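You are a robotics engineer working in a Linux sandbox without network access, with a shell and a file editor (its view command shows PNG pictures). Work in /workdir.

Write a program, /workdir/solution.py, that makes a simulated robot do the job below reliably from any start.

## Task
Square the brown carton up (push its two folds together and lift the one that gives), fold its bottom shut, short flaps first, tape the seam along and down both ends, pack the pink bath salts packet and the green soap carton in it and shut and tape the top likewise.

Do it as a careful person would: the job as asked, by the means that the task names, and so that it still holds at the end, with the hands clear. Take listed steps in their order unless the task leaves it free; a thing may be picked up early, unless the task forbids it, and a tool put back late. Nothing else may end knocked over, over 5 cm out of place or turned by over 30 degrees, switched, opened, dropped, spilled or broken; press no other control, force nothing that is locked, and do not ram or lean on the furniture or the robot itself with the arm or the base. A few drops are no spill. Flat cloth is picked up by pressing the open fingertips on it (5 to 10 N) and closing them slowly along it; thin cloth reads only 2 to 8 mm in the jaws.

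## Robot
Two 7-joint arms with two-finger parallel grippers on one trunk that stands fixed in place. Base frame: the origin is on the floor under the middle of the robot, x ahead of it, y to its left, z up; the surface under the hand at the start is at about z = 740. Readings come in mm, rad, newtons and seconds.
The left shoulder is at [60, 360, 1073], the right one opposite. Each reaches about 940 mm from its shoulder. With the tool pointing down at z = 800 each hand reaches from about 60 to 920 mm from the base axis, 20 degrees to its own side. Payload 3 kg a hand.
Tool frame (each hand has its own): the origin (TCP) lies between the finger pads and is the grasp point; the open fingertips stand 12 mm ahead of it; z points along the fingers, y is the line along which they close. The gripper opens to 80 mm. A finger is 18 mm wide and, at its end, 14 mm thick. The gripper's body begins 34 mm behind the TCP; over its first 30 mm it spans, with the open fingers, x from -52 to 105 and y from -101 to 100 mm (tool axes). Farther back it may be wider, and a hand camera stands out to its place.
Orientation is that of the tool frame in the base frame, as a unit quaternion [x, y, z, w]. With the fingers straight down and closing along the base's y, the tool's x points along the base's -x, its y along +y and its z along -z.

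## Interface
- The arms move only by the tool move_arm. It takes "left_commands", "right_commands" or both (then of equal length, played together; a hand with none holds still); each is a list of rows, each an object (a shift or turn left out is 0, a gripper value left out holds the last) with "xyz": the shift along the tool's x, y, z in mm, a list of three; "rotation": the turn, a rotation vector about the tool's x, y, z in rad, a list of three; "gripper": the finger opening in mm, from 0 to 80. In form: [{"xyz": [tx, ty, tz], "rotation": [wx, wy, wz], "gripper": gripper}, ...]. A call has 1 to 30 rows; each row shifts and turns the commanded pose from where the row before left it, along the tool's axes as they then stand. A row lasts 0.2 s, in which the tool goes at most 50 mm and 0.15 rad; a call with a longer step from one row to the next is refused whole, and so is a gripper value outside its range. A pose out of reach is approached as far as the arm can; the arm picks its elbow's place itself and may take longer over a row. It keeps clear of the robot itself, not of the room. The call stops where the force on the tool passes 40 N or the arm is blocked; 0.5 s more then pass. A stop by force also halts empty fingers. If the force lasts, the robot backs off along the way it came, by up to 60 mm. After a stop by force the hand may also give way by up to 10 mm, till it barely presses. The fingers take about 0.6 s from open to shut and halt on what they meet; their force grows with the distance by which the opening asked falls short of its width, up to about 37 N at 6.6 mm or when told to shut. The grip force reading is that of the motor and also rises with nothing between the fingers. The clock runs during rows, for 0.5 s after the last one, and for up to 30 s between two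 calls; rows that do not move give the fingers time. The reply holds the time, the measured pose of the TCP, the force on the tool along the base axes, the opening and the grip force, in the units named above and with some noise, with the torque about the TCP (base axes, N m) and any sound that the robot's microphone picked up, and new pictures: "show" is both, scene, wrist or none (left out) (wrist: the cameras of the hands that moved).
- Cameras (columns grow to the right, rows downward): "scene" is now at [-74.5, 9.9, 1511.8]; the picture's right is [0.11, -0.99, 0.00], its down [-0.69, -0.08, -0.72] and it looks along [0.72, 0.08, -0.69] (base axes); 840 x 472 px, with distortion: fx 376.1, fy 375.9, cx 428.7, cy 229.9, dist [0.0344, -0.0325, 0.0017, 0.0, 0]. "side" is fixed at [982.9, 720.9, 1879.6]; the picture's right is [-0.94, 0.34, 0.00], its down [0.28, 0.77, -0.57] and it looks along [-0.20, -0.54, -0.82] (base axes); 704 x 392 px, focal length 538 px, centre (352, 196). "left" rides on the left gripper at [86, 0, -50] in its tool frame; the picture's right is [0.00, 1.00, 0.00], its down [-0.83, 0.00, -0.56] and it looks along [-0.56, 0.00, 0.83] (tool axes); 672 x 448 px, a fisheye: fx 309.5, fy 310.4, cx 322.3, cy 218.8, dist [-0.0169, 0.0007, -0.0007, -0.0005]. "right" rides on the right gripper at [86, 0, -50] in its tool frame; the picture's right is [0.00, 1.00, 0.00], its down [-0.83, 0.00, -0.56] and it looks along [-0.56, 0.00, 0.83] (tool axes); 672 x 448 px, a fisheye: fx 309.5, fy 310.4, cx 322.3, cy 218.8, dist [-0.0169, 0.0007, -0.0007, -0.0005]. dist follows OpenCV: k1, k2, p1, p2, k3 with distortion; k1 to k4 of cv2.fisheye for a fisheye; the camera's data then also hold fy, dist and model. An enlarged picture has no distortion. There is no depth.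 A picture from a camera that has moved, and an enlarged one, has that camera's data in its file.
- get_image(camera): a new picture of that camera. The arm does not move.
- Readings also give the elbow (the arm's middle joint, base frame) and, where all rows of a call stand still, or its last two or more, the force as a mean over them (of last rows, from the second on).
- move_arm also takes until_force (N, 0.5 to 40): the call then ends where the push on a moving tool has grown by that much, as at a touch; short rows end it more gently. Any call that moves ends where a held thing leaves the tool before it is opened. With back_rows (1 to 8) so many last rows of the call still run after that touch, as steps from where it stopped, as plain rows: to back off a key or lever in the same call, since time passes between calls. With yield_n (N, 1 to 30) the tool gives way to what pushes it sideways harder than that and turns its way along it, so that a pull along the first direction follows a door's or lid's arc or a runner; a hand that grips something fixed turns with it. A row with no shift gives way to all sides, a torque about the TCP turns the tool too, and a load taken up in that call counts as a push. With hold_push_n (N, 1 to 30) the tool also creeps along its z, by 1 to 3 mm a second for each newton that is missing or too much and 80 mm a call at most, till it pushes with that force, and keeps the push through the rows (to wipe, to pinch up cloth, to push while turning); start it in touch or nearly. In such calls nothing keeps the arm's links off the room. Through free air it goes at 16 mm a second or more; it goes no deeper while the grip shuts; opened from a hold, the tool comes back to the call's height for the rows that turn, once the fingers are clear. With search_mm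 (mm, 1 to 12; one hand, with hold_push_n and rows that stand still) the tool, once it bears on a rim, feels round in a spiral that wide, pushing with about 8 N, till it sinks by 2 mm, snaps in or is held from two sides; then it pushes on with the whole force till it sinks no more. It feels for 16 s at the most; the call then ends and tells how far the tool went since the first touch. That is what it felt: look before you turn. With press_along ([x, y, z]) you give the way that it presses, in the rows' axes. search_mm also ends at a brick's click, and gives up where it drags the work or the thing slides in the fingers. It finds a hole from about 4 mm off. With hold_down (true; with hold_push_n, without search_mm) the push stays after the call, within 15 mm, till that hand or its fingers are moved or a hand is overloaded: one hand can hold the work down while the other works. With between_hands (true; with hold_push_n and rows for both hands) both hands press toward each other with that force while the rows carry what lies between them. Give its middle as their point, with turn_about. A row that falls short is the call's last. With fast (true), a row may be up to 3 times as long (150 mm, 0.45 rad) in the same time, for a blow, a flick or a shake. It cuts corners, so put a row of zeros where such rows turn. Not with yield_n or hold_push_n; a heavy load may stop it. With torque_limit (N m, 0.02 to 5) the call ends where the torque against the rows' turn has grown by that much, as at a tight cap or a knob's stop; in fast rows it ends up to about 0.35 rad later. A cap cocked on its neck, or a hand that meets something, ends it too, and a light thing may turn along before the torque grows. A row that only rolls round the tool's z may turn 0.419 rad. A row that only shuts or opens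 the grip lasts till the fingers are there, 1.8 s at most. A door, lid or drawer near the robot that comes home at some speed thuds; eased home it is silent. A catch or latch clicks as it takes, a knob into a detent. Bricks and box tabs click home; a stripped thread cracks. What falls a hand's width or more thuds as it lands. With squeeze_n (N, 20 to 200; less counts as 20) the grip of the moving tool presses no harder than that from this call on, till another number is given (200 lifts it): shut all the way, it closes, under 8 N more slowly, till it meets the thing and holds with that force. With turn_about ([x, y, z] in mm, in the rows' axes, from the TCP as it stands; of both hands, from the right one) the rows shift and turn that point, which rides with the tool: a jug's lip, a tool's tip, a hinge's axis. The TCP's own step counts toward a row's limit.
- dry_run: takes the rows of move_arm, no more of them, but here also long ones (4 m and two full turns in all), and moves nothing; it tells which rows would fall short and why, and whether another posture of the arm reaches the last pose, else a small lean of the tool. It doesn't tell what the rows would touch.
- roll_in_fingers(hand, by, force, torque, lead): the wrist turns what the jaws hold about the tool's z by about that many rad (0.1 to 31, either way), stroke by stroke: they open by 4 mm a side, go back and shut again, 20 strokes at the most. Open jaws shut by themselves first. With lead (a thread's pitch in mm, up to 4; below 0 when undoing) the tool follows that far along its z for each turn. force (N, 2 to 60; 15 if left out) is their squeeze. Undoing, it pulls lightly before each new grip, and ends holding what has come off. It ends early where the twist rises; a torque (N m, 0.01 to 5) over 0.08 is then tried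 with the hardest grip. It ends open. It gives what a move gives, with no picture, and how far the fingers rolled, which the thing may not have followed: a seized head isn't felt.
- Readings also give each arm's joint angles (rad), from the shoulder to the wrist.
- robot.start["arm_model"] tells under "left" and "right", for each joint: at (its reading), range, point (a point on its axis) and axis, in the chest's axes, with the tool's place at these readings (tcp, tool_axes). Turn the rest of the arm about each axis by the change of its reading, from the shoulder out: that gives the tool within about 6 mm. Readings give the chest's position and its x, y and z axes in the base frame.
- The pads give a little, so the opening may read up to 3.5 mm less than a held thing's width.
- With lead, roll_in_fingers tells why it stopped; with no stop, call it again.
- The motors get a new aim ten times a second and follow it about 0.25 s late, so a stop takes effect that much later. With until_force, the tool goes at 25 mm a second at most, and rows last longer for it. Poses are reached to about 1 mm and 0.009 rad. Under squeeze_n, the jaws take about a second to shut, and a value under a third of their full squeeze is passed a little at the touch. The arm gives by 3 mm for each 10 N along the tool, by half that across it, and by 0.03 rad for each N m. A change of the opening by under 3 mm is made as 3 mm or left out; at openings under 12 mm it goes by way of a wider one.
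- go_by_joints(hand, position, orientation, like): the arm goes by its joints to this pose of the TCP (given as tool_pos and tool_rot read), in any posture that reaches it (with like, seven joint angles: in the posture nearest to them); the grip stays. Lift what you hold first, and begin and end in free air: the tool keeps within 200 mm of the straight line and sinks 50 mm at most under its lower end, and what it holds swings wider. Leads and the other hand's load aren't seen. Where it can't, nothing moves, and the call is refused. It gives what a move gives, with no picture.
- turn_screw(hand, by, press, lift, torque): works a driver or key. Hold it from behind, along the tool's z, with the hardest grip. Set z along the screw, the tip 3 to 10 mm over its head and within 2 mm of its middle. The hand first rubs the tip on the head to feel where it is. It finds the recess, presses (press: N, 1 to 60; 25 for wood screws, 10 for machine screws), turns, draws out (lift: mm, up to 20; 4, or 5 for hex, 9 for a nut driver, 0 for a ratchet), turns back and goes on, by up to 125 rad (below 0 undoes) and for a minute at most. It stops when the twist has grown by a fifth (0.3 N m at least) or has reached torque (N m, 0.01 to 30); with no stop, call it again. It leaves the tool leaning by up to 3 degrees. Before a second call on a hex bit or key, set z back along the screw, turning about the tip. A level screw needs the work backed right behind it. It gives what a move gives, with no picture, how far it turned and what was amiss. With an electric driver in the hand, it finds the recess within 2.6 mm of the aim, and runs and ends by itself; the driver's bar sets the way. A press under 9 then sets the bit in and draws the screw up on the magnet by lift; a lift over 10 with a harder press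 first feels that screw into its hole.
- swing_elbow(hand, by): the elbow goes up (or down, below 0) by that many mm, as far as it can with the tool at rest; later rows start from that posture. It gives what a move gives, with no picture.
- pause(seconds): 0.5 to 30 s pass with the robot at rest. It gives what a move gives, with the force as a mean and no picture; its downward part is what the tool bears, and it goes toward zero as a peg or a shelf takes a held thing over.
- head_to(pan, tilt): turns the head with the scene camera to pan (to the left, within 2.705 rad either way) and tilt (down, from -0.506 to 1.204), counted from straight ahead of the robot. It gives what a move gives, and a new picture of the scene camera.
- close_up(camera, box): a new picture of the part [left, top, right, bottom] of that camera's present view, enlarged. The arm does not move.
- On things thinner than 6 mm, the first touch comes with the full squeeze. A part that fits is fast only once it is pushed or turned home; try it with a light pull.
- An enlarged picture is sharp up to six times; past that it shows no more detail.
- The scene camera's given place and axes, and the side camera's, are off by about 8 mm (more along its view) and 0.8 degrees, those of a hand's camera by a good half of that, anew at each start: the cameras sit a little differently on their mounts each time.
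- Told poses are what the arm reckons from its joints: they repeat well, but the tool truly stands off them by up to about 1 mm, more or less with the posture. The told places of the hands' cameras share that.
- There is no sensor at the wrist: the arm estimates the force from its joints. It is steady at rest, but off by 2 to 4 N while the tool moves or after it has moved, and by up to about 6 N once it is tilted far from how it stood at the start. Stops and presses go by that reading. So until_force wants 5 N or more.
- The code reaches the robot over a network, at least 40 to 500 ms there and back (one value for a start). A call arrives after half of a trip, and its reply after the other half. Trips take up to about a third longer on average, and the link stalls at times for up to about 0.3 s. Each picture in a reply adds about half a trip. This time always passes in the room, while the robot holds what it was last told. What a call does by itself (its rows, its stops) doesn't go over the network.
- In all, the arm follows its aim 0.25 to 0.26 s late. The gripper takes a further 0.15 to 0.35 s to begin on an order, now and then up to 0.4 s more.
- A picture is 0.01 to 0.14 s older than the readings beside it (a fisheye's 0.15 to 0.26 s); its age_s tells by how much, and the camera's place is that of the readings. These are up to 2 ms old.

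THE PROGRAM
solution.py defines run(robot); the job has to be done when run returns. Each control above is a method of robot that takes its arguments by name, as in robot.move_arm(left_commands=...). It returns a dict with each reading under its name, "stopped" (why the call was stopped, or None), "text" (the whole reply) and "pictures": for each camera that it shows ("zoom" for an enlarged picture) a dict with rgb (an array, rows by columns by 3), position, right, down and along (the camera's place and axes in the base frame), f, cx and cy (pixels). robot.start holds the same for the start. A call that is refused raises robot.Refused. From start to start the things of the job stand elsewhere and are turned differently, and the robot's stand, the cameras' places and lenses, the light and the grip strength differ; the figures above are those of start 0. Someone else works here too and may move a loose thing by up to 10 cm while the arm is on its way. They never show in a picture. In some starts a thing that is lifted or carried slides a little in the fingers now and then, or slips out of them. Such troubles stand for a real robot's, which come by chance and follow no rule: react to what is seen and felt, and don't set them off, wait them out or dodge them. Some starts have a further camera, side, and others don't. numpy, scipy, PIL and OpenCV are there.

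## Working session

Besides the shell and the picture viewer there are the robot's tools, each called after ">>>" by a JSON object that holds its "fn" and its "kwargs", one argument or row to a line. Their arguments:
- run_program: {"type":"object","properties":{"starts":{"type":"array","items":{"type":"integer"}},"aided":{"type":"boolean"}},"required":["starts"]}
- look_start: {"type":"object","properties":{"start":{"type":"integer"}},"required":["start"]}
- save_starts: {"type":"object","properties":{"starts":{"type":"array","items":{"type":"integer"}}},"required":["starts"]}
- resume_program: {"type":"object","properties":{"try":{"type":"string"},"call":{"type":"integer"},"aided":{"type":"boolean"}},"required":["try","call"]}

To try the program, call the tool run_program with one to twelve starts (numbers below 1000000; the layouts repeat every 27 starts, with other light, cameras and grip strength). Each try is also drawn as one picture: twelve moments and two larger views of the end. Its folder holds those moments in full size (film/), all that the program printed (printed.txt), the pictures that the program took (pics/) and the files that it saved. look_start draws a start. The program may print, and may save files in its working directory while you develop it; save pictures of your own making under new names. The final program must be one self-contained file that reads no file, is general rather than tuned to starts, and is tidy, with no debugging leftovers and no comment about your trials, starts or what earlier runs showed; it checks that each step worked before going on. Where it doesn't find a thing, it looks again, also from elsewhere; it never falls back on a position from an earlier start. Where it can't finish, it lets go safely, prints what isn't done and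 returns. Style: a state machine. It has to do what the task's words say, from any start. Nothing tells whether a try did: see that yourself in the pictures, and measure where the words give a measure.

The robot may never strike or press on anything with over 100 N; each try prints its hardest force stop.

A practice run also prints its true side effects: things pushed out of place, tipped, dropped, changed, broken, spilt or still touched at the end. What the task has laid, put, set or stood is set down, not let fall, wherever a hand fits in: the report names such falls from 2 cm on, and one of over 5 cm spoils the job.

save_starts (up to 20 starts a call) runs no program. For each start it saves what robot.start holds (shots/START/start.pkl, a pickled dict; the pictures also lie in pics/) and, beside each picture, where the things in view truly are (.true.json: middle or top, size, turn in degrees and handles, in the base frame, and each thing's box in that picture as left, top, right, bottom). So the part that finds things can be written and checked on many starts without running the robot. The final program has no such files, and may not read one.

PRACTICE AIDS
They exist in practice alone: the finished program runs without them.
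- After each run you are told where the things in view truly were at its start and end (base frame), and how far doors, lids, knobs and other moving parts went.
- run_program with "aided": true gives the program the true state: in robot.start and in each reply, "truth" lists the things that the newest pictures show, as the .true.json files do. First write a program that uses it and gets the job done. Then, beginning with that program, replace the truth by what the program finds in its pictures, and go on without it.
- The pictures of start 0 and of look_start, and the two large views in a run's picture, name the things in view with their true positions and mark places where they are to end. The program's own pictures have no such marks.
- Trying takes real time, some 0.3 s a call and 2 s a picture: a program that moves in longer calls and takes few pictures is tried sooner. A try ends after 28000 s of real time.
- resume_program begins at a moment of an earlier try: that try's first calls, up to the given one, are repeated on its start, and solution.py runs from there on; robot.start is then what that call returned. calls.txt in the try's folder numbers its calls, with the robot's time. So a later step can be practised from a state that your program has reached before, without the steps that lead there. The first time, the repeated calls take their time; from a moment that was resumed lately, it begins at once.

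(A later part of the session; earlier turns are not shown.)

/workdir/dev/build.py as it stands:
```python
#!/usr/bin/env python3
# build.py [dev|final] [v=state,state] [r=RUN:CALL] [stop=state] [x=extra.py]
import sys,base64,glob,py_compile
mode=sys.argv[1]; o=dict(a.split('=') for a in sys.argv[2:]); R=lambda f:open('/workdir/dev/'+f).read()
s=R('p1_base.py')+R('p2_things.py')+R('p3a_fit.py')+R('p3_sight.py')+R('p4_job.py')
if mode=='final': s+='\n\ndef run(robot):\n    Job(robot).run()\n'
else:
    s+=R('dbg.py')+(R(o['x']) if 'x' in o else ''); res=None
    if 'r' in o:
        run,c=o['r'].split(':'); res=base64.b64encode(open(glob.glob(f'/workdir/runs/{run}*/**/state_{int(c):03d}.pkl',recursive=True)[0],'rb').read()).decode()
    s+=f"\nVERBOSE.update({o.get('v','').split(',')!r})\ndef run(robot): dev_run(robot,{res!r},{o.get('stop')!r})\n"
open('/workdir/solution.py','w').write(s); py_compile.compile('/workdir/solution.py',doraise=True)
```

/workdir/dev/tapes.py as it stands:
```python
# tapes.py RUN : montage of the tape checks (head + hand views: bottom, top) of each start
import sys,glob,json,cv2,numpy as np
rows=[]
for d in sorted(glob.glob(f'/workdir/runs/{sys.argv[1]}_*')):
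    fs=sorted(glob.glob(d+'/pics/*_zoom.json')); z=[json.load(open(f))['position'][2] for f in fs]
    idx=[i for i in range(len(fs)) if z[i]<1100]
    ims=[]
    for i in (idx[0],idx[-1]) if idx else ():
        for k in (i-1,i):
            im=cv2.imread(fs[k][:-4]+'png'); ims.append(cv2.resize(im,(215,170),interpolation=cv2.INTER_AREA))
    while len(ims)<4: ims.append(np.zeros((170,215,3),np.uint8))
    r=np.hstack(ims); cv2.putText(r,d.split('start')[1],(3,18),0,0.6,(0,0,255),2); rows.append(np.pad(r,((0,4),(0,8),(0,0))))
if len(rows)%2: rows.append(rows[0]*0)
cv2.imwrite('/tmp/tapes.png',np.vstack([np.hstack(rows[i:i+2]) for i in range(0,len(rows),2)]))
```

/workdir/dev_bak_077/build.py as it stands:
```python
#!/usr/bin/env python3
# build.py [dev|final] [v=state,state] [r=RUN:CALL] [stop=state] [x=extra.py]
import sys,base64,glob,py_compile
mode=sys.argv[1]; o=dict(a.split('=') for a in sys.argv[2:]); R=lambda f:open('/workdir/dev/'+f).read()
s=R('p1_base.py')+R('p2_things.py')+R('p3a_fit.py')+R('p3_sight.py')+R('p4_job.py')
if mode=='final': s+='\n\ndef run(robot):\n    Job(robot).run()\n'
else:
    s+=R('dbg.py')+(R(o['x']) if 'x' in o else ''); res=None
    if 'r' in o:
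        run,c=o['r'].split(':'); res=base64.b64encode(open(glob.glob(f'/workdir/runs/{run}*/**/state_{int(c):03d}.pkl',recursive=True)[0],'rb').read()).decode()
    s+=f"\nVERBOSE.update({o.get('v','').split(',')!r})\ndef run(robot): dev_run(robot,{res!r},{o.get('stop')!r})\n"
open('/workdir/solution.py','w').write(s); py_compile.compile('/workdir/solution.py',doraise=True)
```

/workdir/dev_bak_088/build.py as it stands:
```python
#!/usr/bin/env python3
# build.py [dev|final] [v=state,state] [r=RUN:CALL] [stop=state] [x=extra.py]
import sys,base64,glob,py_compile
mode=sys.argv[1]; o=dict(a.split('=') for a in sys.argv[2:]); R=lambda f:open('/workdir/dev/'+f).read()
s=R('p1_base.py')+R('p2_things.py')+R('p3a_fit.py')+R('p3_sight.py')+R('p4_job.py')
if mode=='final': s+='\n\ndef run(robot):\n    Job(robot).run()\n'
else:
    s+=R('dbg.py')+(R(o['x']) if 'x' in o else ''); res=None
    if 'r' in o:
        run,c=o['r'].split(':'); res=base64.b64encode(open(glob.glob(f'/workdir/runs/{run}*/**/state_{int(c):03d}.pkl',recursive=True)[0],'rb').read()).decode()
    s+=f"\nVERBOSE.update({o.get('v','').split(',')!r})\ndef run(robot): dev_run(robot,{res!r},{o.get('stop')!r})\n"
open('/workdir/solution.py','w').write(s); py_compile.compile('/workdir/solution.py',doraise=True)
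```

>>> {"fn": "resume_program", "kwargs": {
  "try": "077_start67",
  "call": 148,
  "aided": true
}}

```text
start 67: the program ran to its end; ended at 388 s after 66 calls; force stops 0; side effects: none; picture: runs/094_start67/film.png
truly, at the start (base frame, mm): brown carton middle [706.0, -154.0, 742.0], turned -117.0 degrees; pink bath salts packet middle [747.0, 141.0, 761.0], turned -121.0 degrees; brown carton inside top [666.0, -134.0, 818.0], turned -117.0 degrees; green soap carton middle [862.0, 55.0, 756.0], turned 90.0 degrees; brown carton right wall middle [625.0, -315.0, 744.0], turned to 2.0 degrees (shut 90.0, open 0.0); brown carton right bottom flap middle [549.0, -277.0, 744.0], turned to -0.0 degrees (shut 90.0, open 0.0); brown carton back wall middle [638.0, -288.0, 751.0], turned to 178.0 degrees (shut 90.0, open 0.0); brown carton back bottom flap middle [559.0, -248.0, 751.0], turned to 0.0 degrees (shut 90.0, open 0.0); brown carton right top flap middle [701.0, -353.0, 744.0], turned to -0.0 degrees (shut 90.0, open 0.0); brown carton back top flap middle [718.0, -328.0, 751.0], turned to 0.0 degrees (shut 90.0, open 0.0); brown carton front bottom flap middle [626.0, -115.0, 742.0], turned to 0.0 degrees (shut 90.0, open 0.0); brown carton left wall middle [719.0, -128.0, 748.0], turned to 2.0 degrees (shut 90.0, open 0.0); brown carton left bottom flap middle [643.0, -89.0, 748.0], turned to 0.0 degrees (shut 90.0, open 0.0); brown carton front top flap middle [785.0, -194.0, 742.0], turned to 0.0 degrees (shut 90.0, open 0.0); brown carton left top flap middle [795.0, -166.0, 748.0], turned to 0.0 degrees (shut 90.0, open 0.0)
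truly, at the end (base frame, mm): brown carton middle [657.0, -194.0, 866.0], turned -19.0 degrees; pink bath salts packet middle [736.0, 190.0, 761.0], turned -180.0 degrees; brown carton inside top [683.0, -122.0, 911.0], turned -19.0 degrees; green soap carton middle [939.0, 91.0, 756.0], turned 96.0 degrees
truly, parts that move: brown carton right wall turns from 90 (shut) to 0 (open) degrees: 2 at the start, 2 to 87.4 on the way, 87.4 at the end; brown carton right bottom flap turns from 90 (shut) to 0 (open) degrees: -0 at the start, -0 to 90.4 on the way, 90.4 at the end; brown carton back wall turns from 90 (shut) to 0 (open) degrees: 178 at the start, 92.6 to 178 on the way, 92.6 at the end; brown carton back bottom flap turns from 90 (shut) to 0 (open) degrees: 0 at the start, 0 to 90.4 on the way, 90.3 at the end; brown carton right top flap turns from 90 (shut) to 0 (open) degrees: -0 at the start, -0 to -0 on the way, -0 at the end; brown carton back top flap turns from 90 (shut) to 0 (open) degrees: 0 at the start, 0 to 1.8 on the way, 0.9 at the end; brown carton front bottom flap turns from 90 (shut) to 0 (open) degrees: 0 at the start, 0 to 90.4 on the way, 90.3 at the end; brown carton left wall turns from 90 (shut) to 0 (open) degrees: 2 at the start, 2 to 87.4 on the way, 87.4 at the end
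tape: 213 mm along the seam, 62 and 62 mm down the ends
The carton is packed, and taped at the bottom and the top.
```

```bash
cd /workdir/runs; cut -c1-150 094_start67/log.txt | tail -n +7 | head -24
```

```text
tape_seam #173 t311
   #174 R781,-156,1110 F3,-2,9 o22  | box 656,-193,866 -20.0  roller [-64.4   1.   11.5] Fr 4,-1,9
   #176 L696,88,1045 F0,-0,-2 o52  | box 656,-193,866 -20.0  roller [-64.2   1.4  11.5] Fr 3,-1,10
   #178 R739,-141,1110 F0,0,11 o22  | box 656,-193,866 -20.0  roller [-19.9   0.4  11.6] Fr 0,0,11
   #181 glimpse carton 686,-123 y-19.7 down c87 L90,90 S90,90 q0.97  | d 0.9,-0.8,0.3 c87 L90,90 S92,90
   #182 R577,-84,1087 F2,-2,4 o22  | box 656,-193,866 -20.0  roller [25.1  0.1  8.8] Fr 2,-1,4
   #184 R441,-36,976 F1,-1,3 o22  | box 656,-193,866 -20.0  roller [84.3 -1.2  5.5] Fr 1,-0,3
   #186 L733,-125,988 F-1,0,-0 o40  | box 656,-193,866 -20.0  roller [84.  -1.4  5.5] Fr 0,0,2
   #188 L733,-125,946 F-1,2,-1 o40  | box 656,-193,866 -20.0  roller [84.1 -1.4  5.5] Fr -0,0,2
   #190 L733,-125,934 F-2,3,13 o40  | box 656,-193,866 -20.0  roller [84.3 -0.9  5.5] Fr 1,-1,1
tape_near_end #191 t336
cut_tape #193 t343
return_gun #198 t355
check_tape #204 t372
   #206 find carton 687,-123 y-19.3 down c87 L90,87 S90,90 q0.98  | d 5.0,-1.7,-0.3 c90 L-99,-99 S-99,-99
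   #208 find gun 800,-627 y16.6 q0.80  
   #214 tape (62.0, 213.0, 62.0)
END #214 t388
```

```bash
cd /workdir/dev; ./build.py final
```

```text
(no output)
```

>>> {"fn": "run_program", "kwargs": {
  "starts": [112,113,114,115,116,117,118,119,120,121,122,123]
}}

```text
start 112: the program ran to its end; ended at 714 s after 319 calls; force stops 0; side effects: none; picture: runs/095_start112/film.png
truly, at the start (base frame, mm): brown carton middle [755.0, -25.0, 742.0], turned -90.0 degrees; pink bath salts packet middle [612.0, 196.0, 761.0], turned -114.0 degrees; brown carton inside top [710.0, -25.0, 818.0], turned -90.0 degrees; green soap carton middle [752.0, 138.0, 756.0], turned -98.0 degrees; brown carton back bottom flap middle [666.0, -175.0, 751.0], turned to 0.0 degrees (shut 90.0, open 0.0); brown carton right bottom flap middle [670.0, -205.0, 744.0], turned to -0.0 degrees (shut 90.0, open 0.0); brown carton front bottom flap middle [666.0, -25.0, 742.0], turned to 0.0 degrees (shut 90.0, open 0.0); brown carton back wall middle [755.0, -175.0, 751.0], turned to 178.0 degrees (shut 90.0, open 0.0); brown carton left bottom flap middle [670.0, 5.0, 748.0], turned to 0.0 degrees (shut 90.0, open 0.0); brown carton right wall middle [755.0, -205.0, 744.0], turned to 2.0 degrees (shut 90.0, open 0.0); brown carton left wall middle [755.0, 5.0, 748.0], turned to 2.0 degrees (shut 90.0, open 0.0); brown carton back top flap middle [844.0, -175.0, 751.0], turned to 0.0 degrees (shut 90.0, open 0.0); brown carton right top flap middle [840.0, -205.0, 744.0], turned to -0.0 degrees (shut 90.0, open 0.0); brown carton front top flap middle [844.0, -25.0, 742.0], turned to 0.0 degrees (shut 90.0, open 0.0); brown carton left top flap middle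 [840.0, 5.0, 748.0], turned to 0.0 degrees (shut 90.0, open 0.0); red tape gun middle [794.0, -436.0, 769.0], turned 10.0 degrees
truly, at the end (base frame, mm): brown carton middle [676.0, -144.0, 792.0], turned 160.0 degrees; pink bath salts packet middle [704.0, -60.0, 764.0], turned -111.0 degrees; brown carton inside top [702.0, -72.0, 748.0], turned 160.0 degrees; green soap carton middle [704.0, -57.0, 801.0], turned -111.0 degrees
truly, parts that move: brown carton back bottom flap turns from 90 (shut) to 0 (open) degrees: 0 at the start, 0 to 90.4 on the way, 90 at the end; brown carton right bottom flap turns from 90 (shut) to 0 (open) degrees: -0 at the start, -0 to 160.2 on the way, 89.7 at the end; brown carton front bottom flap turns from 90 (shut) to 0 (open) degrees: 0 at the start, -1.8 to 90.4 on the way, 90 at the end; brown carton back wall turns from 90 (shut) to 0 (open) degrees: 178 at the start, 45 to 178 on the way, 92.6 at the end; brown carton left bottom flap turns from 90 (shut) to 0 (open) degrees: 0 at the start, 0 to 157.8 on the way, 89.7 at the end; brown carton right wall turns from 90 (shut) to 0 (open) degrees: 2 at the start, 2 to 135 on the way, 87.4 at the end; brown carton left wall turns from 90 (shut) to 0 (open) degrees: 2 at the start, 2 to 135 on the way, 87.4 at the end; brown carton back top flap turns from 90 (shut) to 0 (open) degrees: 0 at the start, -53.6 to 90.4 on the way, 90.4 at the end
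clear_space: the arm was stopped: stopped in row 5 (left hand): the force on the tool changed by as much as was asked; the commanded pose now lies on the row's line, as far along as the tool got
clear_space: the held thing has slipped out of the fingers
tape: 213 mm along the seam, 62 and 62 mm down the ends
tape: 213 mm along the seam, 90 and 90 mm down the ends
The carton is packed, and taped at the bottom and the top.

start 113: the program ran to its end; ended at 788 s after 308 calls; force stops 0; side effects: none; picture: runs/095_start113/film.png
truly, at the start (base frame, mm): brown carton middle [706.0, -223.0, 742.0], turned -108.0 degrees; pink bath salts packet middle [749.0, -30.0, 761.0], turned -90.0 degrees; brown carton inside top [664.0, -209.0, 818.0], turned -108.0 degrees; green soap carton middle [677.0, 101.0, 756.0], turned 141.0 degrees; brown carton back bottom flap middle [575.0, -338.0, 751.0], turned to 0.0 degrees (shut 90.0, open 0.0); brown carton right bottom flap middle [569.0, -367.0, 744.0], turned to -0.0 degrees (shut 90.0, open 0.0); brown carton front bottom flap middle [622.0, -195.0, 742.0], turned to 0.0 degrees (shut 90.0, open 0.0); brown carton back wall middle [659.0, -365.0, 751.0], turned to 178.0 degrees (shut 90.0, open 0.0); brown carton left bottom flap middle [635.0, -168.0, 748.0], turned to 0.0 degrees (shut 90.0, open 0.0); brown carton right wall middle [650.0, -394.0, 744.0], turned to 2.0 degrees (shut 90.0, open 0.0); brown carton left wall middle [715.0, -194.0, 748.0], turned to 2.0 degrees (shut 90.0, open 0.0); brown carton back top flap middle [744.0, -393.0, 751.0], turned to 0.0 degrees (shut 90.0, open 0.0); brown carton right top flap middle [731.0, -420.0, 744.0], turned to -0.0 degrees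 (shut 90.0, open 0.0)
truly, at the end (base frame, mm): brown carton middle [658.0, -199.0, 792.0], turned 160.0 degrees; pink bath salts packet middle [685.0, -115.0, 764.0], turned -109.0 degrees; brown carton inside top [684.0, -126.0, 748.0], turned 160.0 degrees; green soap carton middle [686.0, -112.0, 801.0], turned -110.0 degrees
truly, parts that move: brown carton back bottom flap turns from 90 (shut) to 0 (open) degrees: 0 at the start, 0 to 90.4 on the way, 90 at the end; brown carton right bottom flap turns from 90 (shut) to 0 (open) degrees: -0 at the start, -0 to 158.9 on the way, 89.7 at the end; brown carton front bottom flap turns from 90 (shut) to 0 (open) degrees: 0 at the start, -1.5 to 90.4 on the way, 90 at the end; brown carton back wall turns from 90 (shut) to 0 (open) degrees: 178 at the start, 45 to 178 on the way, 92.5 at the end; brown carton left bottom flap turns from 90 (shut) to 0 (open) degrees: 0 at the start, 0 to 158.2 on the way, 89.7 at the end; brown carton right wall turns from 90 (shut) to 0 (open) degrees: 2 at the start, 2 to 135 on the way, 87.5 at the end; brown carton left wall turns from 90 (shut) to 0 (open) degrees: 2 at the start, 2 to 135 on the way, 87.5 at the end; brown carton back top flap turns from 90 (shut) to 0 (open) degrees: 0 at the start, -54.1 to 90.4 on the way, 90.4 at the end
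clear_space: the fingers did not close on the pink packet
tape: 213 mm along the seam, 62 and 62 mm down the ends
tape: 213 mm along the seam, 90 and 90 mm down the ends
The carton is packed, and taped at the bottom and the top.

start 114: the program ran to its end; ended at 703 s after 296 calls; force stops 0; side effects: none; picture: runs/095_start114/film.png
truly, at the start (base frame, mm): brown carton middle [605.0, -125.0, 742.0], turned -90.0 degrees; pink bath salts packet middle [731.0, 152.0, 761.0], turned 136.0 degrees; brown carton inside top [560.0, -125.0, 818.0], turned -90.0 degrees; green soap carton middle [546.0, 199.0, 756.0], turned -108.0 degrees; brown carton back wall middle [605.0, -275.0, 751.0], turned to 178.0 degrees (shut 90.0, open 0.0); brown carton back top flap middle [694.0, -275.0, 751.0], turned to 0.0 degrees (shut 90.0, open 0.0); brown carton right wall middle [605.0, -305.0, 744.0], turned to 2.0 degrees (shut 90.0, open 0.0); brown carton back bottom flap middle [516.0, -275.0, 751.0], turned to 0.0 degrees (shut 90.0, open 0.0); brown carton right bottom flap middle [520.0, -305.0, 744.0], turned to -0.0 degrees (shut 90.0, open 0.0); brown carton front top flap middle [694.0, -125.0, 742.0], turned to 0.0 degrees (shut 90.0, open 0.0); brown carton left wall middle [605.0, -95.0, 748.0], turned to 2.0 degrees (shut 90.0, open 0.0); brown carton left top flap middle [690.0, -95.0, 748.0], turned to 0.0 degrees (shut 90.0, open 0.0); brown carton front bottom flap middle [516.0, -125.0, 742.0], turned to 0.0 degrees (shut 90.0, open 0.0); brown carton left bottom flap middle [520.0, -95.0, 748.0], turned to 0.0 degrees (shut 90.0, open 0.0); carton leaflet middle [969.0, -200.0, 873.0], turned -90.0 degrees; red tape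 gun middle [644.0, -536.0, 769.0], turned 10.0 degrees
truly, at the end (base frame, mm): brown carton middle [658.0, -154.0, 792.0], turned 160.0 degrees; pink bath salts packet middle [686.0, -68.0, 764.0], turned -110.0 degrees; brown carton inside top [684.0, -82.0, 748.0], turned 160.0 degrees; green soap carton middle [686.0, -69.0, 801.0], turned -110.0 degrees; red tape gun middle [646.0, -536.0, 769.0], turned 10.0 degrees
truly, parts that move: brown carton back wall turns from 90 (shut) to 0 (open) degrees: 178 at the start, 45 to 178 on the way, 92.6 at the end; brown carton back top flap turns from 90 (shut) to 0 (open) degrees: 0 at the start, -54.4 to 90.4 on the way, 90.4 at the end; brown carton right wall turns from 90 (shut) to 0 (open) degrees: 2 at the start, 2 to 135 on the way, 87.4 at the end; brown carton back bottom flap turns from 90 (shut) to 0 (open) degrees: 0 at the start, 0 to 90.4 on the way, 90 at the end; brown carton right bottom flap turns from 90 (shut) to 0 (open) degrees: -0 at the start, -0 to 159.5 on the way, 89.7 at the end; brown carton front top flap turns from 90 (shut) to 0 (open) degrees: 0 at the start, -53.4 to 90.4 on the way, 90.3 at the end; brown carton left wall turns from 90 (shut) to 0 (open) degrees: 2 at the start, 2 to 135 on the way, 87.4 at the end; brown carton left top flap turns from 90 (shut) to 0 (open) degrees: 0 at the start, -25.6 to 161 on the way, 92.1 at the end
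tape: 213 mm along the seam, 62 and 62 mm down the ends
tape: 213 mm along the seam, 90 and 90 mm down the ends
The carton is packed, and taped at the bottom and the top.

start 115: the program ran to its end; ended at 665 s after 301 calls; force stops 0; side effects: none; picture: runs/095_start115/film.png
truly, at the start (base frame, mm): brown carton middle [719.0, -186.0, 742.0], turned -97.0 degrees; pink bath salts packet middle [777.0, 55.0, 761.0], turned -148.0 degrees; brown carton inside top [674.0, -181.0, 818.0], turned -97.0 degrees; green soap carton middle [614.0, 80.0, 756.0], turned -21.0 degrees; brown carton back bottom flap middle [612.0, -324.0, 751.0], turned to 0.0 degrees (shut 90.0, open 0.0); brown carton right bottom flap middle [612.0, -354.0, 744.0], turned to -0.0 degrees (shut 90.0, open 0.0); brown carton front bottom flap middle [630.0, -175.0, 742.0], turned to 0.0 degrees (shut 90.0, open 0.0); brown carton left bottom flap middle [638.0, -146.0, 748.0], turned to 0.0 degrees (shut 90.0, open 0.0); brown carton back wall middle [700.0, -335.0, 751.0], turned to 178.0 degrees (shut 90.0, open 0.0); brown carton left wall middle [722.0, -156.0, 748.0], turned to 2.0 degrees (shut 90.0, open 0.0); brown carton back top flap middle [788.0, -346.0, 751.0], turned to 0.0 degrees (shut 90.0, open 0.0); brown carton front top flap middle [807.0, -197.0, 742.0], turned to 0.0 degrees (shut 90.0, open 0.0); brown carton left top flap middle [807.0, -167.0, 748.0], turned to 0.0 degrees (shut 90.0, open 0.0); red tape gun middle [687.0, -602.0, 769.0], turned 31.0 degrees
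truly, at the end (base frame, mm): brown carton middle [660.0, -200.0, 792.0], turned 160.0 degrees; pink bath salts packet middle [686.0, -117.0, 764.0], turned -110.0 degrees; brown carton inside top [686.0, -128.0, 748.0], turned 160.0 degrees; green soap carton middle [687.0, -117.0, 801.0], turned 69.0 degrees
truly, parts that move: brown carton back bottom flap turns from 90 (shut) to 0 (open) degrees: 0 at the start, 0 to 90.4 on the way, 90 at the end; brown carton right bottom flap turns from 90 (shut) to 0 (open) degrees: -0 at the start, -0 to 161.1 on the way, 89.7 at the end; brown carton front bottom flap turns from 90 (shut) to 0 (open) degrees: 0 at the start, -1.5 to 90.3 on the way, 90 at the end; brown carton left bottom flap turns from 90 (shut) to 0 (open) degrees: 0 at the start, 0 to 157.4 on the way, 89.7 at the end; brown carton back wall turns from 90 (shut) to 0 (open) degrees: 178 at the start, 45 to 178 on the way, 92.5 at the end; brown carton left wall turns from 90 (shut) to 0 (open) degrees: 2 at the start, 2 to 135 on the way, 87.5 at the end; brown carton back top flap turns from 90 (shut) to 0 (open) degrees: 0 at the start, -54.2 to 90.4 on the way, 90.4 at the end; brown carton front top flap turns from 90 (shut) to 0 (open) degrees: 0 at the start, -53.9 to 90.4 on the way, 90.3 at the end
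tape: 213 mm along the seam, 62 and 62 mm down the ends
tape: 213 mm along the seam, 90 and 90 mm down the ends
The carton is packed, and taped at the bottom and the top.

start 116: the program ran to its end; ended at 679 s after 305 calls; force stops 0; side effects: none; picture: runs/095_start116/film.png
truly, at the start (base frame, mm): brown carton middle [724.0, -241.0, 742.0], turned -86.0 degrees; pink bath salts packet middle [848.0, 39.0, 761.0], turned -83.0 degrees; brown carton inside top [679.0, -245.0, 818.0], turned -86.0 degrees; green soap carton middle [637.0, 42.0, 756.0], turned -55.0 degrees; brown carton back bottom flap middle [647.0, -398.0, 751.0], turned to 0.0 degrees (shut 90.0, open 0.0); brown carton front bottom flap middle [635.0, -248.0, 742.0], turned to 0.0 degrees (shut 90.0, open 0.0); brown carton back wall middle [735.0, -391.0, 751.0], turned to 178.0 degrees (shut 90.0, open 0.0); brown carton left bottom flap middle [637.0, -218.0, 748.0], turned to 0.0 degrees (shut 90.0, open 0.0); brown carton left wall middle [721.0, -211.0, 748.0], turned to 2.0 degrees (shut 90.0, open 0.0); brown carton back top flap middle [824.0, -384.0, 751.0], turned to 0.0 degrees (shut 90.0, open 0.0); brown carton front top flap middle [812.0, -234.0, 742.0], turned to 0.0 degrees (shut 90.0, open 0.0); brown carton left top flap middle [806.0, -205.0, 748.0], turned to 0.0 degrees (shut 90.0, open 0.0); red tape gun middle [767.0, -630.0, 769.0], turned 26.0 degrees
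truly, at the end (base frame, mm): brown carton middle [660.0, -199.0, 792.0], turned 160.0 degrees; pink bath salts packet middle [687.0, -115.0, 764.0], turned 70.0 degrees; brown carton inside top [686.0, -127.0, 748.0], turned 160.0 degrees; green soap carton middle [687.0, -114.0, 801.0], turned 70.0 degrees
truly, parts that move: brown carton back bottom flap turns from 90 (shut) to 0 (open) degrees: 0 at the start, 0 to 90.4 on the way, 90 at the end; brown carton front bottom flap turns from 90 (shut) to 0 (open) degrees: 0 at the start, -1.6 to 90.3 on the way, 90 at the end; brown carton back wall turns from 90 (shut) to 0 (open) degrees: 178 at the start, 45 to 178 on the way, 92.6 at the end; brown carton left bottom flap turns from 90 (shut) to 0 (open) degrees: 0 at the start, 0 to 157.5 on the way, 89.7 at the end; brown carton left wall turns from 90 (shut) to 0 (open) degrees: 2 at the start, 2 to 135 on the way, 87.4 at the end; brown carton back top flap turns from 90 (shut) to 0 (open) degrees: 0 at the start, -54.9 to 90.4 on the way, 90.3 at the end; brown carton front top flap turns from 90 (shut) to 0 (open) degrees: 0 at the start, -54.7 to 90.4 on the way, 90.3 at the end; brown carton left top flap turns from 90 (shut) to 0 (open) degrees: 0 at the start, -25.1 to 160.3 on the way, 91.5 at the end
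tape: 213 mm along the seam, 62 and 62 mm down the ends
tape: 213 mm along the seam, 90 and 90 mm down the ends
The carton is packed, and taped at the bottom and the top.

start 117: the program ran to its end; ended at 723 s after 314 calls; force stops 0; side effects: none; picture: runs/095_start117/film.png
truly, at the start (base frame, mm): brown carton middle [732.0, -274.0, 742.0], turned -80.0 degrees; pink bath salts packet middle [787.0, 87.0, 761.0], turned 42.0 degrees; brown carton inside top [688.0, -282.0, 818.0], turned -80.0 degrees; green soap carton middle [630.0, -27.0, 756.0], turned 11.0 degrees; brown carton front bottom flap middle [644.0, -289.0, 742.0], turned to 0.0 degrees (shut 90.0, open 0.0); brown carton left bottom flap middle [643.0, -259.0, 748.0], turned to 0.0 degrees (shut 90.0, open 0.0); brown carton back bottom flap middle [670.0, -437.0, 751.0], turned to 0.0 degrees (shut 90.0, open 0.0); brown carton right bottom flap middle [679.0, -466.0, 744.0], turned to -0.0 degrees (shut 90.0, open 0.0); brown carton left wall middle [726.0, -244.0, 748.0], turned to 2.0 degrees (shut 90.0, open 0.0); brown carton back wall middle [758.0, -421.0, 751.0], turned to 178.0 degrees (shut 90.0, open 0.0); brown carton right wall middle [763.0, -451.0, 744.0], turned to 2.0 degrees (shut 90.0, open 0.0)
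truly, at the end (base frame, mm): brown carton middle [677.0, -200.0, 792.0], turned 160.0 degrees; pink bath salts packet middle [705.0, -116.0, 764.0], turned 70.0 degrees; brown carton inside top [704.0, -128.0, 748.0], turned 160.0 degrees; green soap carton middle [705.0, -116.0, 801.0], turned 70.0 degrees
truly, parts that move: brown carton front bottom flap turns from 90 (shut) to 0 (open) degrees: 0 at the start, -0.8 to 90.3 on the way, 90 at the end; brown carton left bottom flap turns from 90 (shut) to 0 (open) degrees: 0 at the start, 0 to 159.3 on the way, 89.7 at the end; brown carton back bottom flap turns from 90 (shut) to 0 (open) degrees: 0 at the start, 0 to 90.4 on the way, 90 at the end; brown carton right bottom flap turns from 90 (shut) to 0 (open) degrees: -0 at the start, -0 to 157.6 on the way, 89.7 at the end; brown carton left wall turns from 90 (shut) to 0 (open) degrees: 2 at the start, 2 to 135 on the way, 87.4 at the end; brown carton back wall turns from 90 (shut) to 0 (open) degrees: 178 at the start, 45 to 178 on the way, 92.6 at the end; brown carton right wall turns from 90 (shut) to 0 (open) degrees: 2 at the start, 2 to 135 on the way, 87.4 at the end; brown carton left top flap turns from 90 (shut) to 0 (open) degrees: 0 at the start, -24.9 to 156.9 on the way, 90.5 at the end
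tape: 213 mm along the seam, 62 and 62 mm down the ends
tape: 213 mm along the seam, 90 and 90 mm down the ends
The carton is packed, and taped at the bottom and the top.

start 118: the program ran to its end; ended at 758 s after 297 calls; force stops 0; side effects: none; picture: runs/095_start118/film.png
truly, at the start (base frame, mm): brown carton middle [712.0, -150.0, 742.0], turned -74.0 degrees; pink bath salts packet middle [691.0, 49.0, 761.0], turned -5.0 degrees; brown carton inside top [669.0, -162.0, 818.0], turned -74.0 degrees; green soap carton middle [669.0, 196.0, 756.0], turned 24.0 degrees; brown carton front bottom flap middle [627.0, -175.0, 742.0], turned to 0.0 degrees (shut 90.0, open 0.0); brown carton back bottom flap middle [668.0, -319.0, 751.0], turned to 0.0 degrees (shut 90.0, open 0.0); brown carton left bottom flap middle [622.0, -145.0, 748.0], turned to 0.0 degrees (shut 90.0, open 0.0); brown carton right bottom flap middle [680.0, -347.0, 744.0], turned to -0.0 degrees (shut 90.0, open 0.0); brown carton back wall middle [753.0, -294.0, 751.0], turned to 178.0 degrees (shut 90.0, open 0.0); brown carton left wall middle [704.0, -121.0, 748.0], turned to 2.0 degrees (shut 90.0, open 0.0); brown carton right wall middle [762.0, -324.0, 744.0], turned to 2.0 degrees (shut 90.0, open 0.0); brown carton left top flap middle [786.0, -98.0, 748.0], turned to 0.0 degrees (shut 90.0, open 0.0); brown carton front top flap middle [798.0, -126.0, 742.0], turned to 0.0 degrees (shut 90.0, open 0.0); brown carton back top flap middle [839.0, -270.0, 751.0], turned to 0.0 degrees (shut 90.0, open 0.0); red tape gun middle [798.0, -484.0, 769.0], turned -1.0 degrees
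truly, at the end (base frame, mm): brown carton middle [658.0, -145.0, 792.0], turned 159.0 degrees; pink bath salts packet middle [686.0, -59.0, 764.0], turned 69.0 degrees; brown carton inside top [685.0, -73.0, 748.0], turned 159.0 degrees; green soap carton middle [687.0, -59.0, 801.0], turned 69.0 degrees
truly, parts that move: brown carton front bottom flap turns from 90 (shut) to 0 (open) degrees: 0 at the start, -1.5 to 90.4 on the way, 90 at the end; brown carton back bottom flap turns from 90 (shut) to 0 (open) degrees: 0 at the start, 0 to 90.4 on the way, 90 at the end; brown carton left bottom flap turns from 90 (shut) to 0 (open) degrees: 0 at the start, 0 to 160.6 on the way, 89.7 at the end; brown carton right bottom flap turns from 90 (shut) to 0 (open) degrees: -0 at the start, -0 to 157.2 on the way, 89.7 at the end; brown carton back wall turns from 90 (shut) to 0 (open) degrees: 178 at the start, 45 to 178 on the way, 92.5 at the end; brown carton left wall turns from 90 (shut) to 0 (open) degrees: 2 at the start, 2 to 135 on the way, 87.5 at the end; brown carton right wall turns from 90 (shut) to 0 (open) degrees: 2 at the start, 2 to 135 on the way, 87.5 at the end; brown carton left top flap turns from 90 (shut) to 0 (open) degrees: 0 at the start, -25.6 to 159.9 on the way, 91.8 at the end
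tape: 213 mm along the seam, 62 and 62 mm down the ends
tape: 213 mm along the seam, 90 and 90 mm down the ends
The carton is packed, and taped at the bottom and the top.

start 119: the program ran to its end; ended at 696 s after 297 calls; force stops 0; side effects: none; picture: runs/095_start119/film.png
truly, at the start (base frame, mm): brown carton middle [711.0, -24.0, 742.0], turned -85.0 degrees; pink bath salts packet middle [782.0, 308.0, 761.0], turned -78.0 degrees; brown carton inside top [667.0, -28.0, 818.0], turned -85.0 degrees; green soap carton middle [766.0, 163.0, 756.0], turned -149.0 degrees; brown carton back bottom flap middle [636.0, -181.0, 751.0], turned to 0.0 degrees (shut 90.0, open 0.0); brown carton right bottom flap middle [642.0, -210.0, 744.0], turned to -0.0 degrees (shut 90.0, open 0.0); brown carton back wall middle [724.0, -173.0, 751.0], turned to 178.0 degrees (shut 90.0, open 0.0); brown carton back top flap middle [813.0, -165.0, 751.0], turned to 0.0 degrees (shut 90.0, open 0.0); brown carton front bottom flap middle [622.0, -31.0, 742.0], turned to 0.0 degrees (shut 90.0, open 0.0); brown carton left bottom flap middle [624.0, -1.0, 748.0], turned to 0.0 degrees (shut 90.0, open 0.0); red tape gun middle [747.0, -393.0, 769.0], turned 8.0 degrees; brown carton left wall middle [708.0, 6.0, 748.0], turned to 2.0 degrees (shut 90.0, open 0.0); brown carton front top flap middle [799.0, -16.0, 742.0], turned to 0.0 degrees (shut 90.0, open 0.0); brown carton left top flap middle [793.0, 14.0, 748.0], turned to 0.0 degrees (shut 90.0, open 0.0)
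truly, at the end (base frame, mm): brown carton middle [659.0, -144.0, 792.0], turned 159.0 degrees; pink bath salts packet middle [687.0, -61.0, 764.0], turned 69.0 degrees; brown carton inside top [686.0, -72.0, 748.0], turned 159.0 degrees; green soap carton middle [686.0, -60.0, 801.0], turned -111.0 degrees
truly, parts that move: brown carton back bottom flap turns from 90 (shut) to 0 (open) degrees: 0 at the start, 0 to 90.4 on the way, 90 at the end; brown carton right bottom flap turns from 90 (shut) to 0 (open) degrees: -0 at the start, -0 to 160.4 on the way, 89.7 at the end; brown carton back wall turns from 90 (shut) to 0 (open) degrees: 178 at the start, 45 to 178 on the way, 92.5 at the end; brown carton back top flap turns from 90 (shut) to 0 (open) degrees: 0 at the start, -54.9 to 90.4 on the way, 90.4 at the end; brown carton front bottom flap turns from 90 (shut) to 0 (open) degrees: 0 at the start, -0.7 to 90.4 on the way, 90 at the end; brown carton left bottom flap turns from 90 (shut) to 0 (open) degrees: 0 at the start, 0 to 157.3 on the way, 89.7 at the end; brown carton left wall turns from 90 (shut) to 0 (open) degrees: 2 at the start, 2 to 135 on the way, 87.5 at the end; brown carton front top flap turns from 90 (shut) to 0 (open) degrees: 0 at the start, -55.2 to 90.4 on the way, 90.3 at the end
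tape: 213 mm along the seam, 62 and 62 mm down the ends
tape: 213 mm along the seam, 90 and 90 mm down the ends
The carton is packed, and taped at the bottom and the top.

start 120: the program ran to its end; ended at 746 s after 297 calls; force stops 0; side effects: none; picture: runs/095_start120/film.png
truly, at the start (base frame, mm): brown carton middle [646.0, -177.0, 742.0], turned -96.0 degrees; pink bath salts packet middle [607.0, 53.0, 761.0], turned -90.0 degrees; brown carton inside top [602.0, -172.0, 818.0], turned -96.0 degrees; green soap carton middle [588.0, 208.0, 756.0], turned -168.0 degrees; brown carton back bottom flap middle [541.0, -316.0, 751.0], turned to 0.0 degrees (shut 90.0, open 0.0); brown carton front bottom flap middle [558.0, -167.0, 742.0], turned to 0.0 degrees (shut 90.0, open 0.0); brown carton left bottom flap middle [565.0, -137.0, 748.0], turned to 0.0 degrees (shut 90.0, open 0.0); brown carton right bottom flap middle [542.0, -346.0, 744.0], turned to -0.0 degrees (shut 90.0, open 0.0); brown carton back wall middle [630.0, -326.0, 751.0], turned to 178.0 degrees (shut 90.0, open 0.0); brown carton left wall middle [649.0, -147.0, 748.0], turned to 2.0 degrees (shut 90.0, open 0.0); brown carton right wall middle [626.0, -356.0, 744.0], turned to 2.0 degrees (shut 90.0, open 0.0); brown carton back top flap middle [718.0, -335.0, 751.0], turned to 0.0 degrees (shut 90.0, open 0.0); brown carton left top flap middle [734.0, -156.0, 748.0], turned to 0.0 degrees (shut 90.0, open 0.0); brown carton front top flap middle [734.0, -186.0, 742.0], turned to 0.0 degrees (shut 90.0, open 0.0)
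truly, at the end (base frame, mm): brown carton middle [657.0, -147.0, 792.0], turned 160.0 degrees; pink bath salts packet middle [684.0, -64.0, 764.0], turned 69.0 degrees; brown carton inside top [683.0, -75.0, 748.0], turned 160.0 degrees; green soap carton middle [685.0, -62.0, 801.0], turned -110.0 degrees
truly, parts that move: brown carton back bottom flap turns from 90 (shut) to 0 (open) degrees: 0 at the start, 0 to 90.4 on the way, 90 at the end; brown carton front bottom flap turns from 90 (shut) to 0 (open) degrees: 0 at the start, -2.4 to 90.4 on the way, 90 at the end; brown carton left bottom flap turns from 90 (shut) to 0 (open) degrees: 0 at the start, 0 to 160 on the way, 89.7 at the end; brown carton right bottom flap turns from 90 (shut) to 0 (open) degrees: -0 at the start, -0 to 157.6 on the way, 89.7 at the end; brown carton back wall turns from 90 (shut) to 0 (open) degrees: 178 at the start, 45 to 178 on the way, 92.6 at the end; brown carton left wall turns from 90 (shut) to 0 (open) degrees: 2 at the start, 2 to 135 on the way, 87.4 at the end; brown carton right wall turns from 90 (shut) to 0 (open) degrees: 2 at the start, 2 to 135 on the way, 87.4 at the end; brown carton back top flap turns from 90 (shut) to 0 (open) degrees: 0 at the start, -53.5 to 90.4 on the way, 90.4 at the end
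tape: 213 mm along the seam, 62 and 62 mm down the ends
tape: 213 mm along the seam, 90 and 90 mm down the ends
The carton is packed, and taped at the bottom and the top.

start 121: the program ran to its end; ended at 1042 s after 398 calls; force stops 0; side effects: none; picture: runs/095_start121/film.png
truly, at the start (base frame, mm): brown carton middle [706.0, -154.0, 742.0], turned -117.0 degrees; pink bath salts packet middle [747.0, 141.0, 761.0], turned -121.0 degrees; brown carton inside top [666.0, -134.0, 818.0], turned -117.0 degrees; green soap carton middle [862.0, 55.0, 756.0], turned 90.0 degrees; brown carton back wall middle [638.0, -288.0, 751.0], turned to 178.0 degrees (shut 90.0, open 0.0); brown carton back bottom flap middle [559.0, -248.0, 751.0], turned to 0.0 degrees (shut 90.0, open 0.0); brown carton right bottom flap middle [549.0, -277.0, 744.0], turned to -0.0 degrees (shut 90.0, open 0.0); brown carton back top flap middle [718.0, -328.0, 751.0], turned to 0.0 degrees (shut 90.0, open 0.0); brown carton front bottom flap middle [626.0, -115.0, 742.0], turned to 0.0 degrees (shut 90.0, open 0.0); brown carton left wall middle [719.0, -128.0, 748.0], turned to 2.0 degrees (shut 90.0, open 0.0); brown carton left bottom flap middle [643.0, -89.0, 748.0], turned to 0.0 degrees (shut 90.0, open 0.0); brown carton front top flap middle [785.0, -194.0, 742.0], turned to 0.0 degrees (shut 90.0, open 0.0); brown carton left top flap middle [795.0, -166.0, 748.0], turned to 0.0 degrees (shut 90.0, open 0.0)
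truly, at the end (base frame, mm): brown carton middle [658.0, -198.0, 792.0], turned 159.0 degrees; pink bath salts packet middle [686.0, -113.0, 764.0], turned -110.0 degrees; brown carton inside top [685.0, -126.0, 748.0], turned 159.0 degrees; green soap carton middle [687.0, -113.0, 801.0], turned -110.0 degrees
truly, parts that move: brown carton back wall turns from 90 (shut) to 0 (open) degrees: 178 at the start, 45 to 178 on the way, 92.5 at the end; brown carton back bottom flap turns from 90 (shut) to 0 (open) degrees: 0 at the start, 0 to 90.4 on the way, 90 at the end; brown carton right bottom flap turns from 90 (shut) to 0 (open) degrees: -0 at the start, -0 to 161 on the way, 89.7 at the end; brown carton back top flap turns from 90 (shut) to 0 (open) degrees: 0 at the start, -53.6 to 90.4 on the way, 90.4 at the end; brown carton front bottom flap turns from 90 (shut) to 0 (open) degrees: 0 at the start, -1.5 to 90.4 on the way, 90 at the end; brown carton left wall turns from 90 (shut) to 0 (open) degrees: 2 at the start, 2 to 135 on the way, 87.5 at the end; brown carton left bottom flap turns from 90 (shut) to 0 (open) degrees: 0 at the start, 0 to 156.8 on the way, 89.7 at the end; brown carton front top flap turns from 90 (shut) to 0 (open) degrees: 0 at the start, -53.5 to 90.4 on the way, 90.3 at the end
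tape_far_end: the held thing has slipped out of the fingers
tape: 213 mm along the seam, 62 and 62 mm down the ends
tape_far_end: the gun has slid in the fingers
tape_far_end: the held thing has slipped out of the fingers
tape_far_end: the held thing has slipped out of the fingers
tape: 213 mm along the seam, 90 and 90 mm down the ends
The carton is packed, and taped at the bottom and the top.

start 122: the program ran to its end; ended at 743 s after 309 calls; force stops 0; side effects: none; picture: runs/095_start122/film.png
truly, at the start (base frame, mm): brown carton middle [744.0, -117.0, 742.0], turned -86.0 degrees; pink bath salts packet middle [754.0, 86.0, 761.0], turned -32.0 degrees; brown carton inside top [699.0, -120.0, 818.0], turned -86.0 degrees; green soap carton middle [587.0, 136.0, 756.0], turned 9.0 degrees; brown carton back bottom flap middle [665.0, -272.0, 751.0], turned to 0.0 degrees (shut 90.0, open 0.0); brown carton right bottom flap middle [671.0, -302.0, 744.0], turned to -0.0 degrees (shut 90.0, open 0.0); brown carton front bottom flap middle [655.0, -123.0, 742.0], turned to 0.0 degrees (shut 90.0, open 0.0); brown carton left bottom flap middle [657.0, -92.0, 748.0], turned to 0.0 degrees (shut 90.0, open 0.0); brown carton back wall middle [753.0, -266.0, 751.0], turned to 178.0 degrees (shut 90.0, open 0.0); brown carton right wall middle [755.0, -297.0, 744.0], turned to 2.0 degrees (shut 90.0, open 0.0); brown carton left wall middle [742.0, -87.0, 748.0], turned to 2.0 degrees (shut 90.0, open 0.0); brown carton back top flap middle [842.0, -261.0, 751.0], turned to 0.0 degrees (shut 90.0, open 0.0)
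truly, at the end (base frame, mm): brown carton middle [658.0, -172.0, 792.0], turned 160.0 degrees; pink bath salts packet middle [685.0, -87.0, 764.0], turned 70.0 degrees; brown carton inside top [684.0, -100.0, 748.0], turned 160.0 degrees; green soap carton middle [685.0, -86.0, 801.0], turned 70.0 degrees
truly, parts that move: brown carton back bottom flap turns from 90 (shut) to 0 (open) degrees: 0 at the start, 0 to 90.4 on the way, 90 at the end; brown carton right bottom flap turns from 90 (shut) to 0 (open) degrees: -0 at the start, -0 to 157.3 on the way, 89.7 at the end; brown carton front bottom flap turns from 90 (shut) to 0 (open) degrees: 0 at the start, -2 to 90.4 on the way, 90 at the end; brown carton left bottom flap turns from 90 (shut) to 0 (open) degrees: 0 at the start, 0 to 161.3 on the way, 89.7 at the end; brown carton back wall turns from 90 (shut) to 0 (open) degrees: 178 at the start, 45 to 178 on the way, 92.6 at the end; brown carton right wall turns from 90 (shut) to 0 (open) degrees: 2 at the start, 2 to 135 on the way, 87.4 at the end; brown carton left wall turns from 90 (shut) to 0 (open) degrees: 2 at the start, 2 to 135 on the way, 87.4 at the end; brown carton back top flap turns from 90 (shut) to 0 (open) degrees: 0 at the start, -54.6 to 90.4 on the way, 90.4 at the end
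clear_space: the held thing has slipped out of the fingers
tape: 213 mm along the seam, 62 and 62 mm down the ends
tape: 213 mm along the seam, 90 and 90 mm down the ends
The carton is packed, and taped at the bottom and the top.

start 123: the program ran to its end; ended at 650 s after 295 calls; force stops 0; side effects: none; picture: runs/095_start123/film.png
truly, at the start (base frame, mm): brown carton middle [682.0, -39.0, 742.0], turned -98.0 degrees; pink bath salts packet middle [600.0, 187.0, 761.0], turned -8.0 degrees; brown carton inside top [638.0, -33.0, 818.0], turned -98.0 degrees; green soap carton middle [515.0, 67.0, 756.0], turned -102.0 degrees; brown carton back bottom flap middle [574.0, -175.0, 751.0], turned to 0.0 degrees (shut 90.0, open 0.0); brown carton right bottom flap middle [574.0, -206.0, 744.0], turned to -0.0 degrees (shut 90.0, open 0.0); brown carton back wall middle [662.0, -188.0, 751.0], turned to 178.0 degrees (shut 90.0, open 0.0); brown carton back top flap middle [750.0, -200.0, 751.0], turned to 0.0 degrees (shut 90.0, open 0.0); brown carton front bottom flap middle [594.0, -27.0, 742.0], turned to 0.0 degrees (shut 90.0, open 0.0); brown carton left bottom flap middle [602.0, 2.0, 748.0], turned to 0.0 degrees (shut 90.0, open 0.0); brown carton left wall middle [687.0, -9.0, 748.0], turned to 2.0 degrees (shut 90.0, open 0.0); brown carton front top flap middle [770.0, -51.0, 742.0], turned to 0.0 degrees (shut 90.0, open 0.0); brown carton left top flap middle [771.0, -21.0, 748.0], turned to 0.0 degrees (shut 90.0, open 0.0); red tape gun middle [716.0, -501.0, 769.0], turned -3.0 degrees; carton leaflet middle [966.0, -78.0, 873.0], turned -92.0 degrees
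truly, at the end (base frame, mm): brown carton middle [659.0, -146.0, 792.0], turned 160.0 degrees; pink bath salts packet middle [686.0, -62.0, 764.0], turned 70.0 degrees; brown carton inside top [686.0, -73.0, 748.0], turned 160.0 degrees; green soap carton middle [687.0, -62.0, 801.0], turned -110.0 degrees
truly, parts that move: brown carton back bottom flap turns from 90 (shut) to 0 (open) degrees: 0 at the start, 0 to 90.4 on the way, 90 at the end; brown carton right bottom flap turns from 90 (shut) to 0 (open) degrees: -0 at the start, -0 to 159.8 on the way, 89.7 at the end; brown carton back wall turns from 90 (shut) to 0 (open) degrees: 178 at the start, 45 to 178 on the way, 92.5 at the end; brown carton back top flap turns from 90 (shut) to 0 (open) degrees: 0 at the start, -54.3 to 90.4 on the way, 90.4 at the end; brown carton front bottom flap turns from 90 (shut) to 0 (open) degrees: 0 at the start, -1.5 to 90.4 on the way, 90 at the end; brown carton left bottom flap turns from 90 (shut) to 0 (open) degrees: 0 at the start, 0 to 158.9 on the way, 89.7 at the end; brown carton left wall turns from 90 (shut) to 0 (open) degrees: 2 at the start, 2 to 135 on the way, 87.5 at the end; brown carton front top flap turns from 90 (shut) to 0 (open) degrees: 0 at the start, -54.4 to 90.4 on the way, 90.3 at the end
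tape: 213 mm along the seam, 62 and 62 mm down the ends
tape: 213 mm along the seam, 90 and 90 mm down the ends
The carton is packed, and taped at the bottom and the top.
```

```bash
cd /workdir; cp solution.py solution_095.py.bak; cd dev; python3 tapes.py 095
```

```text
(no output)
```

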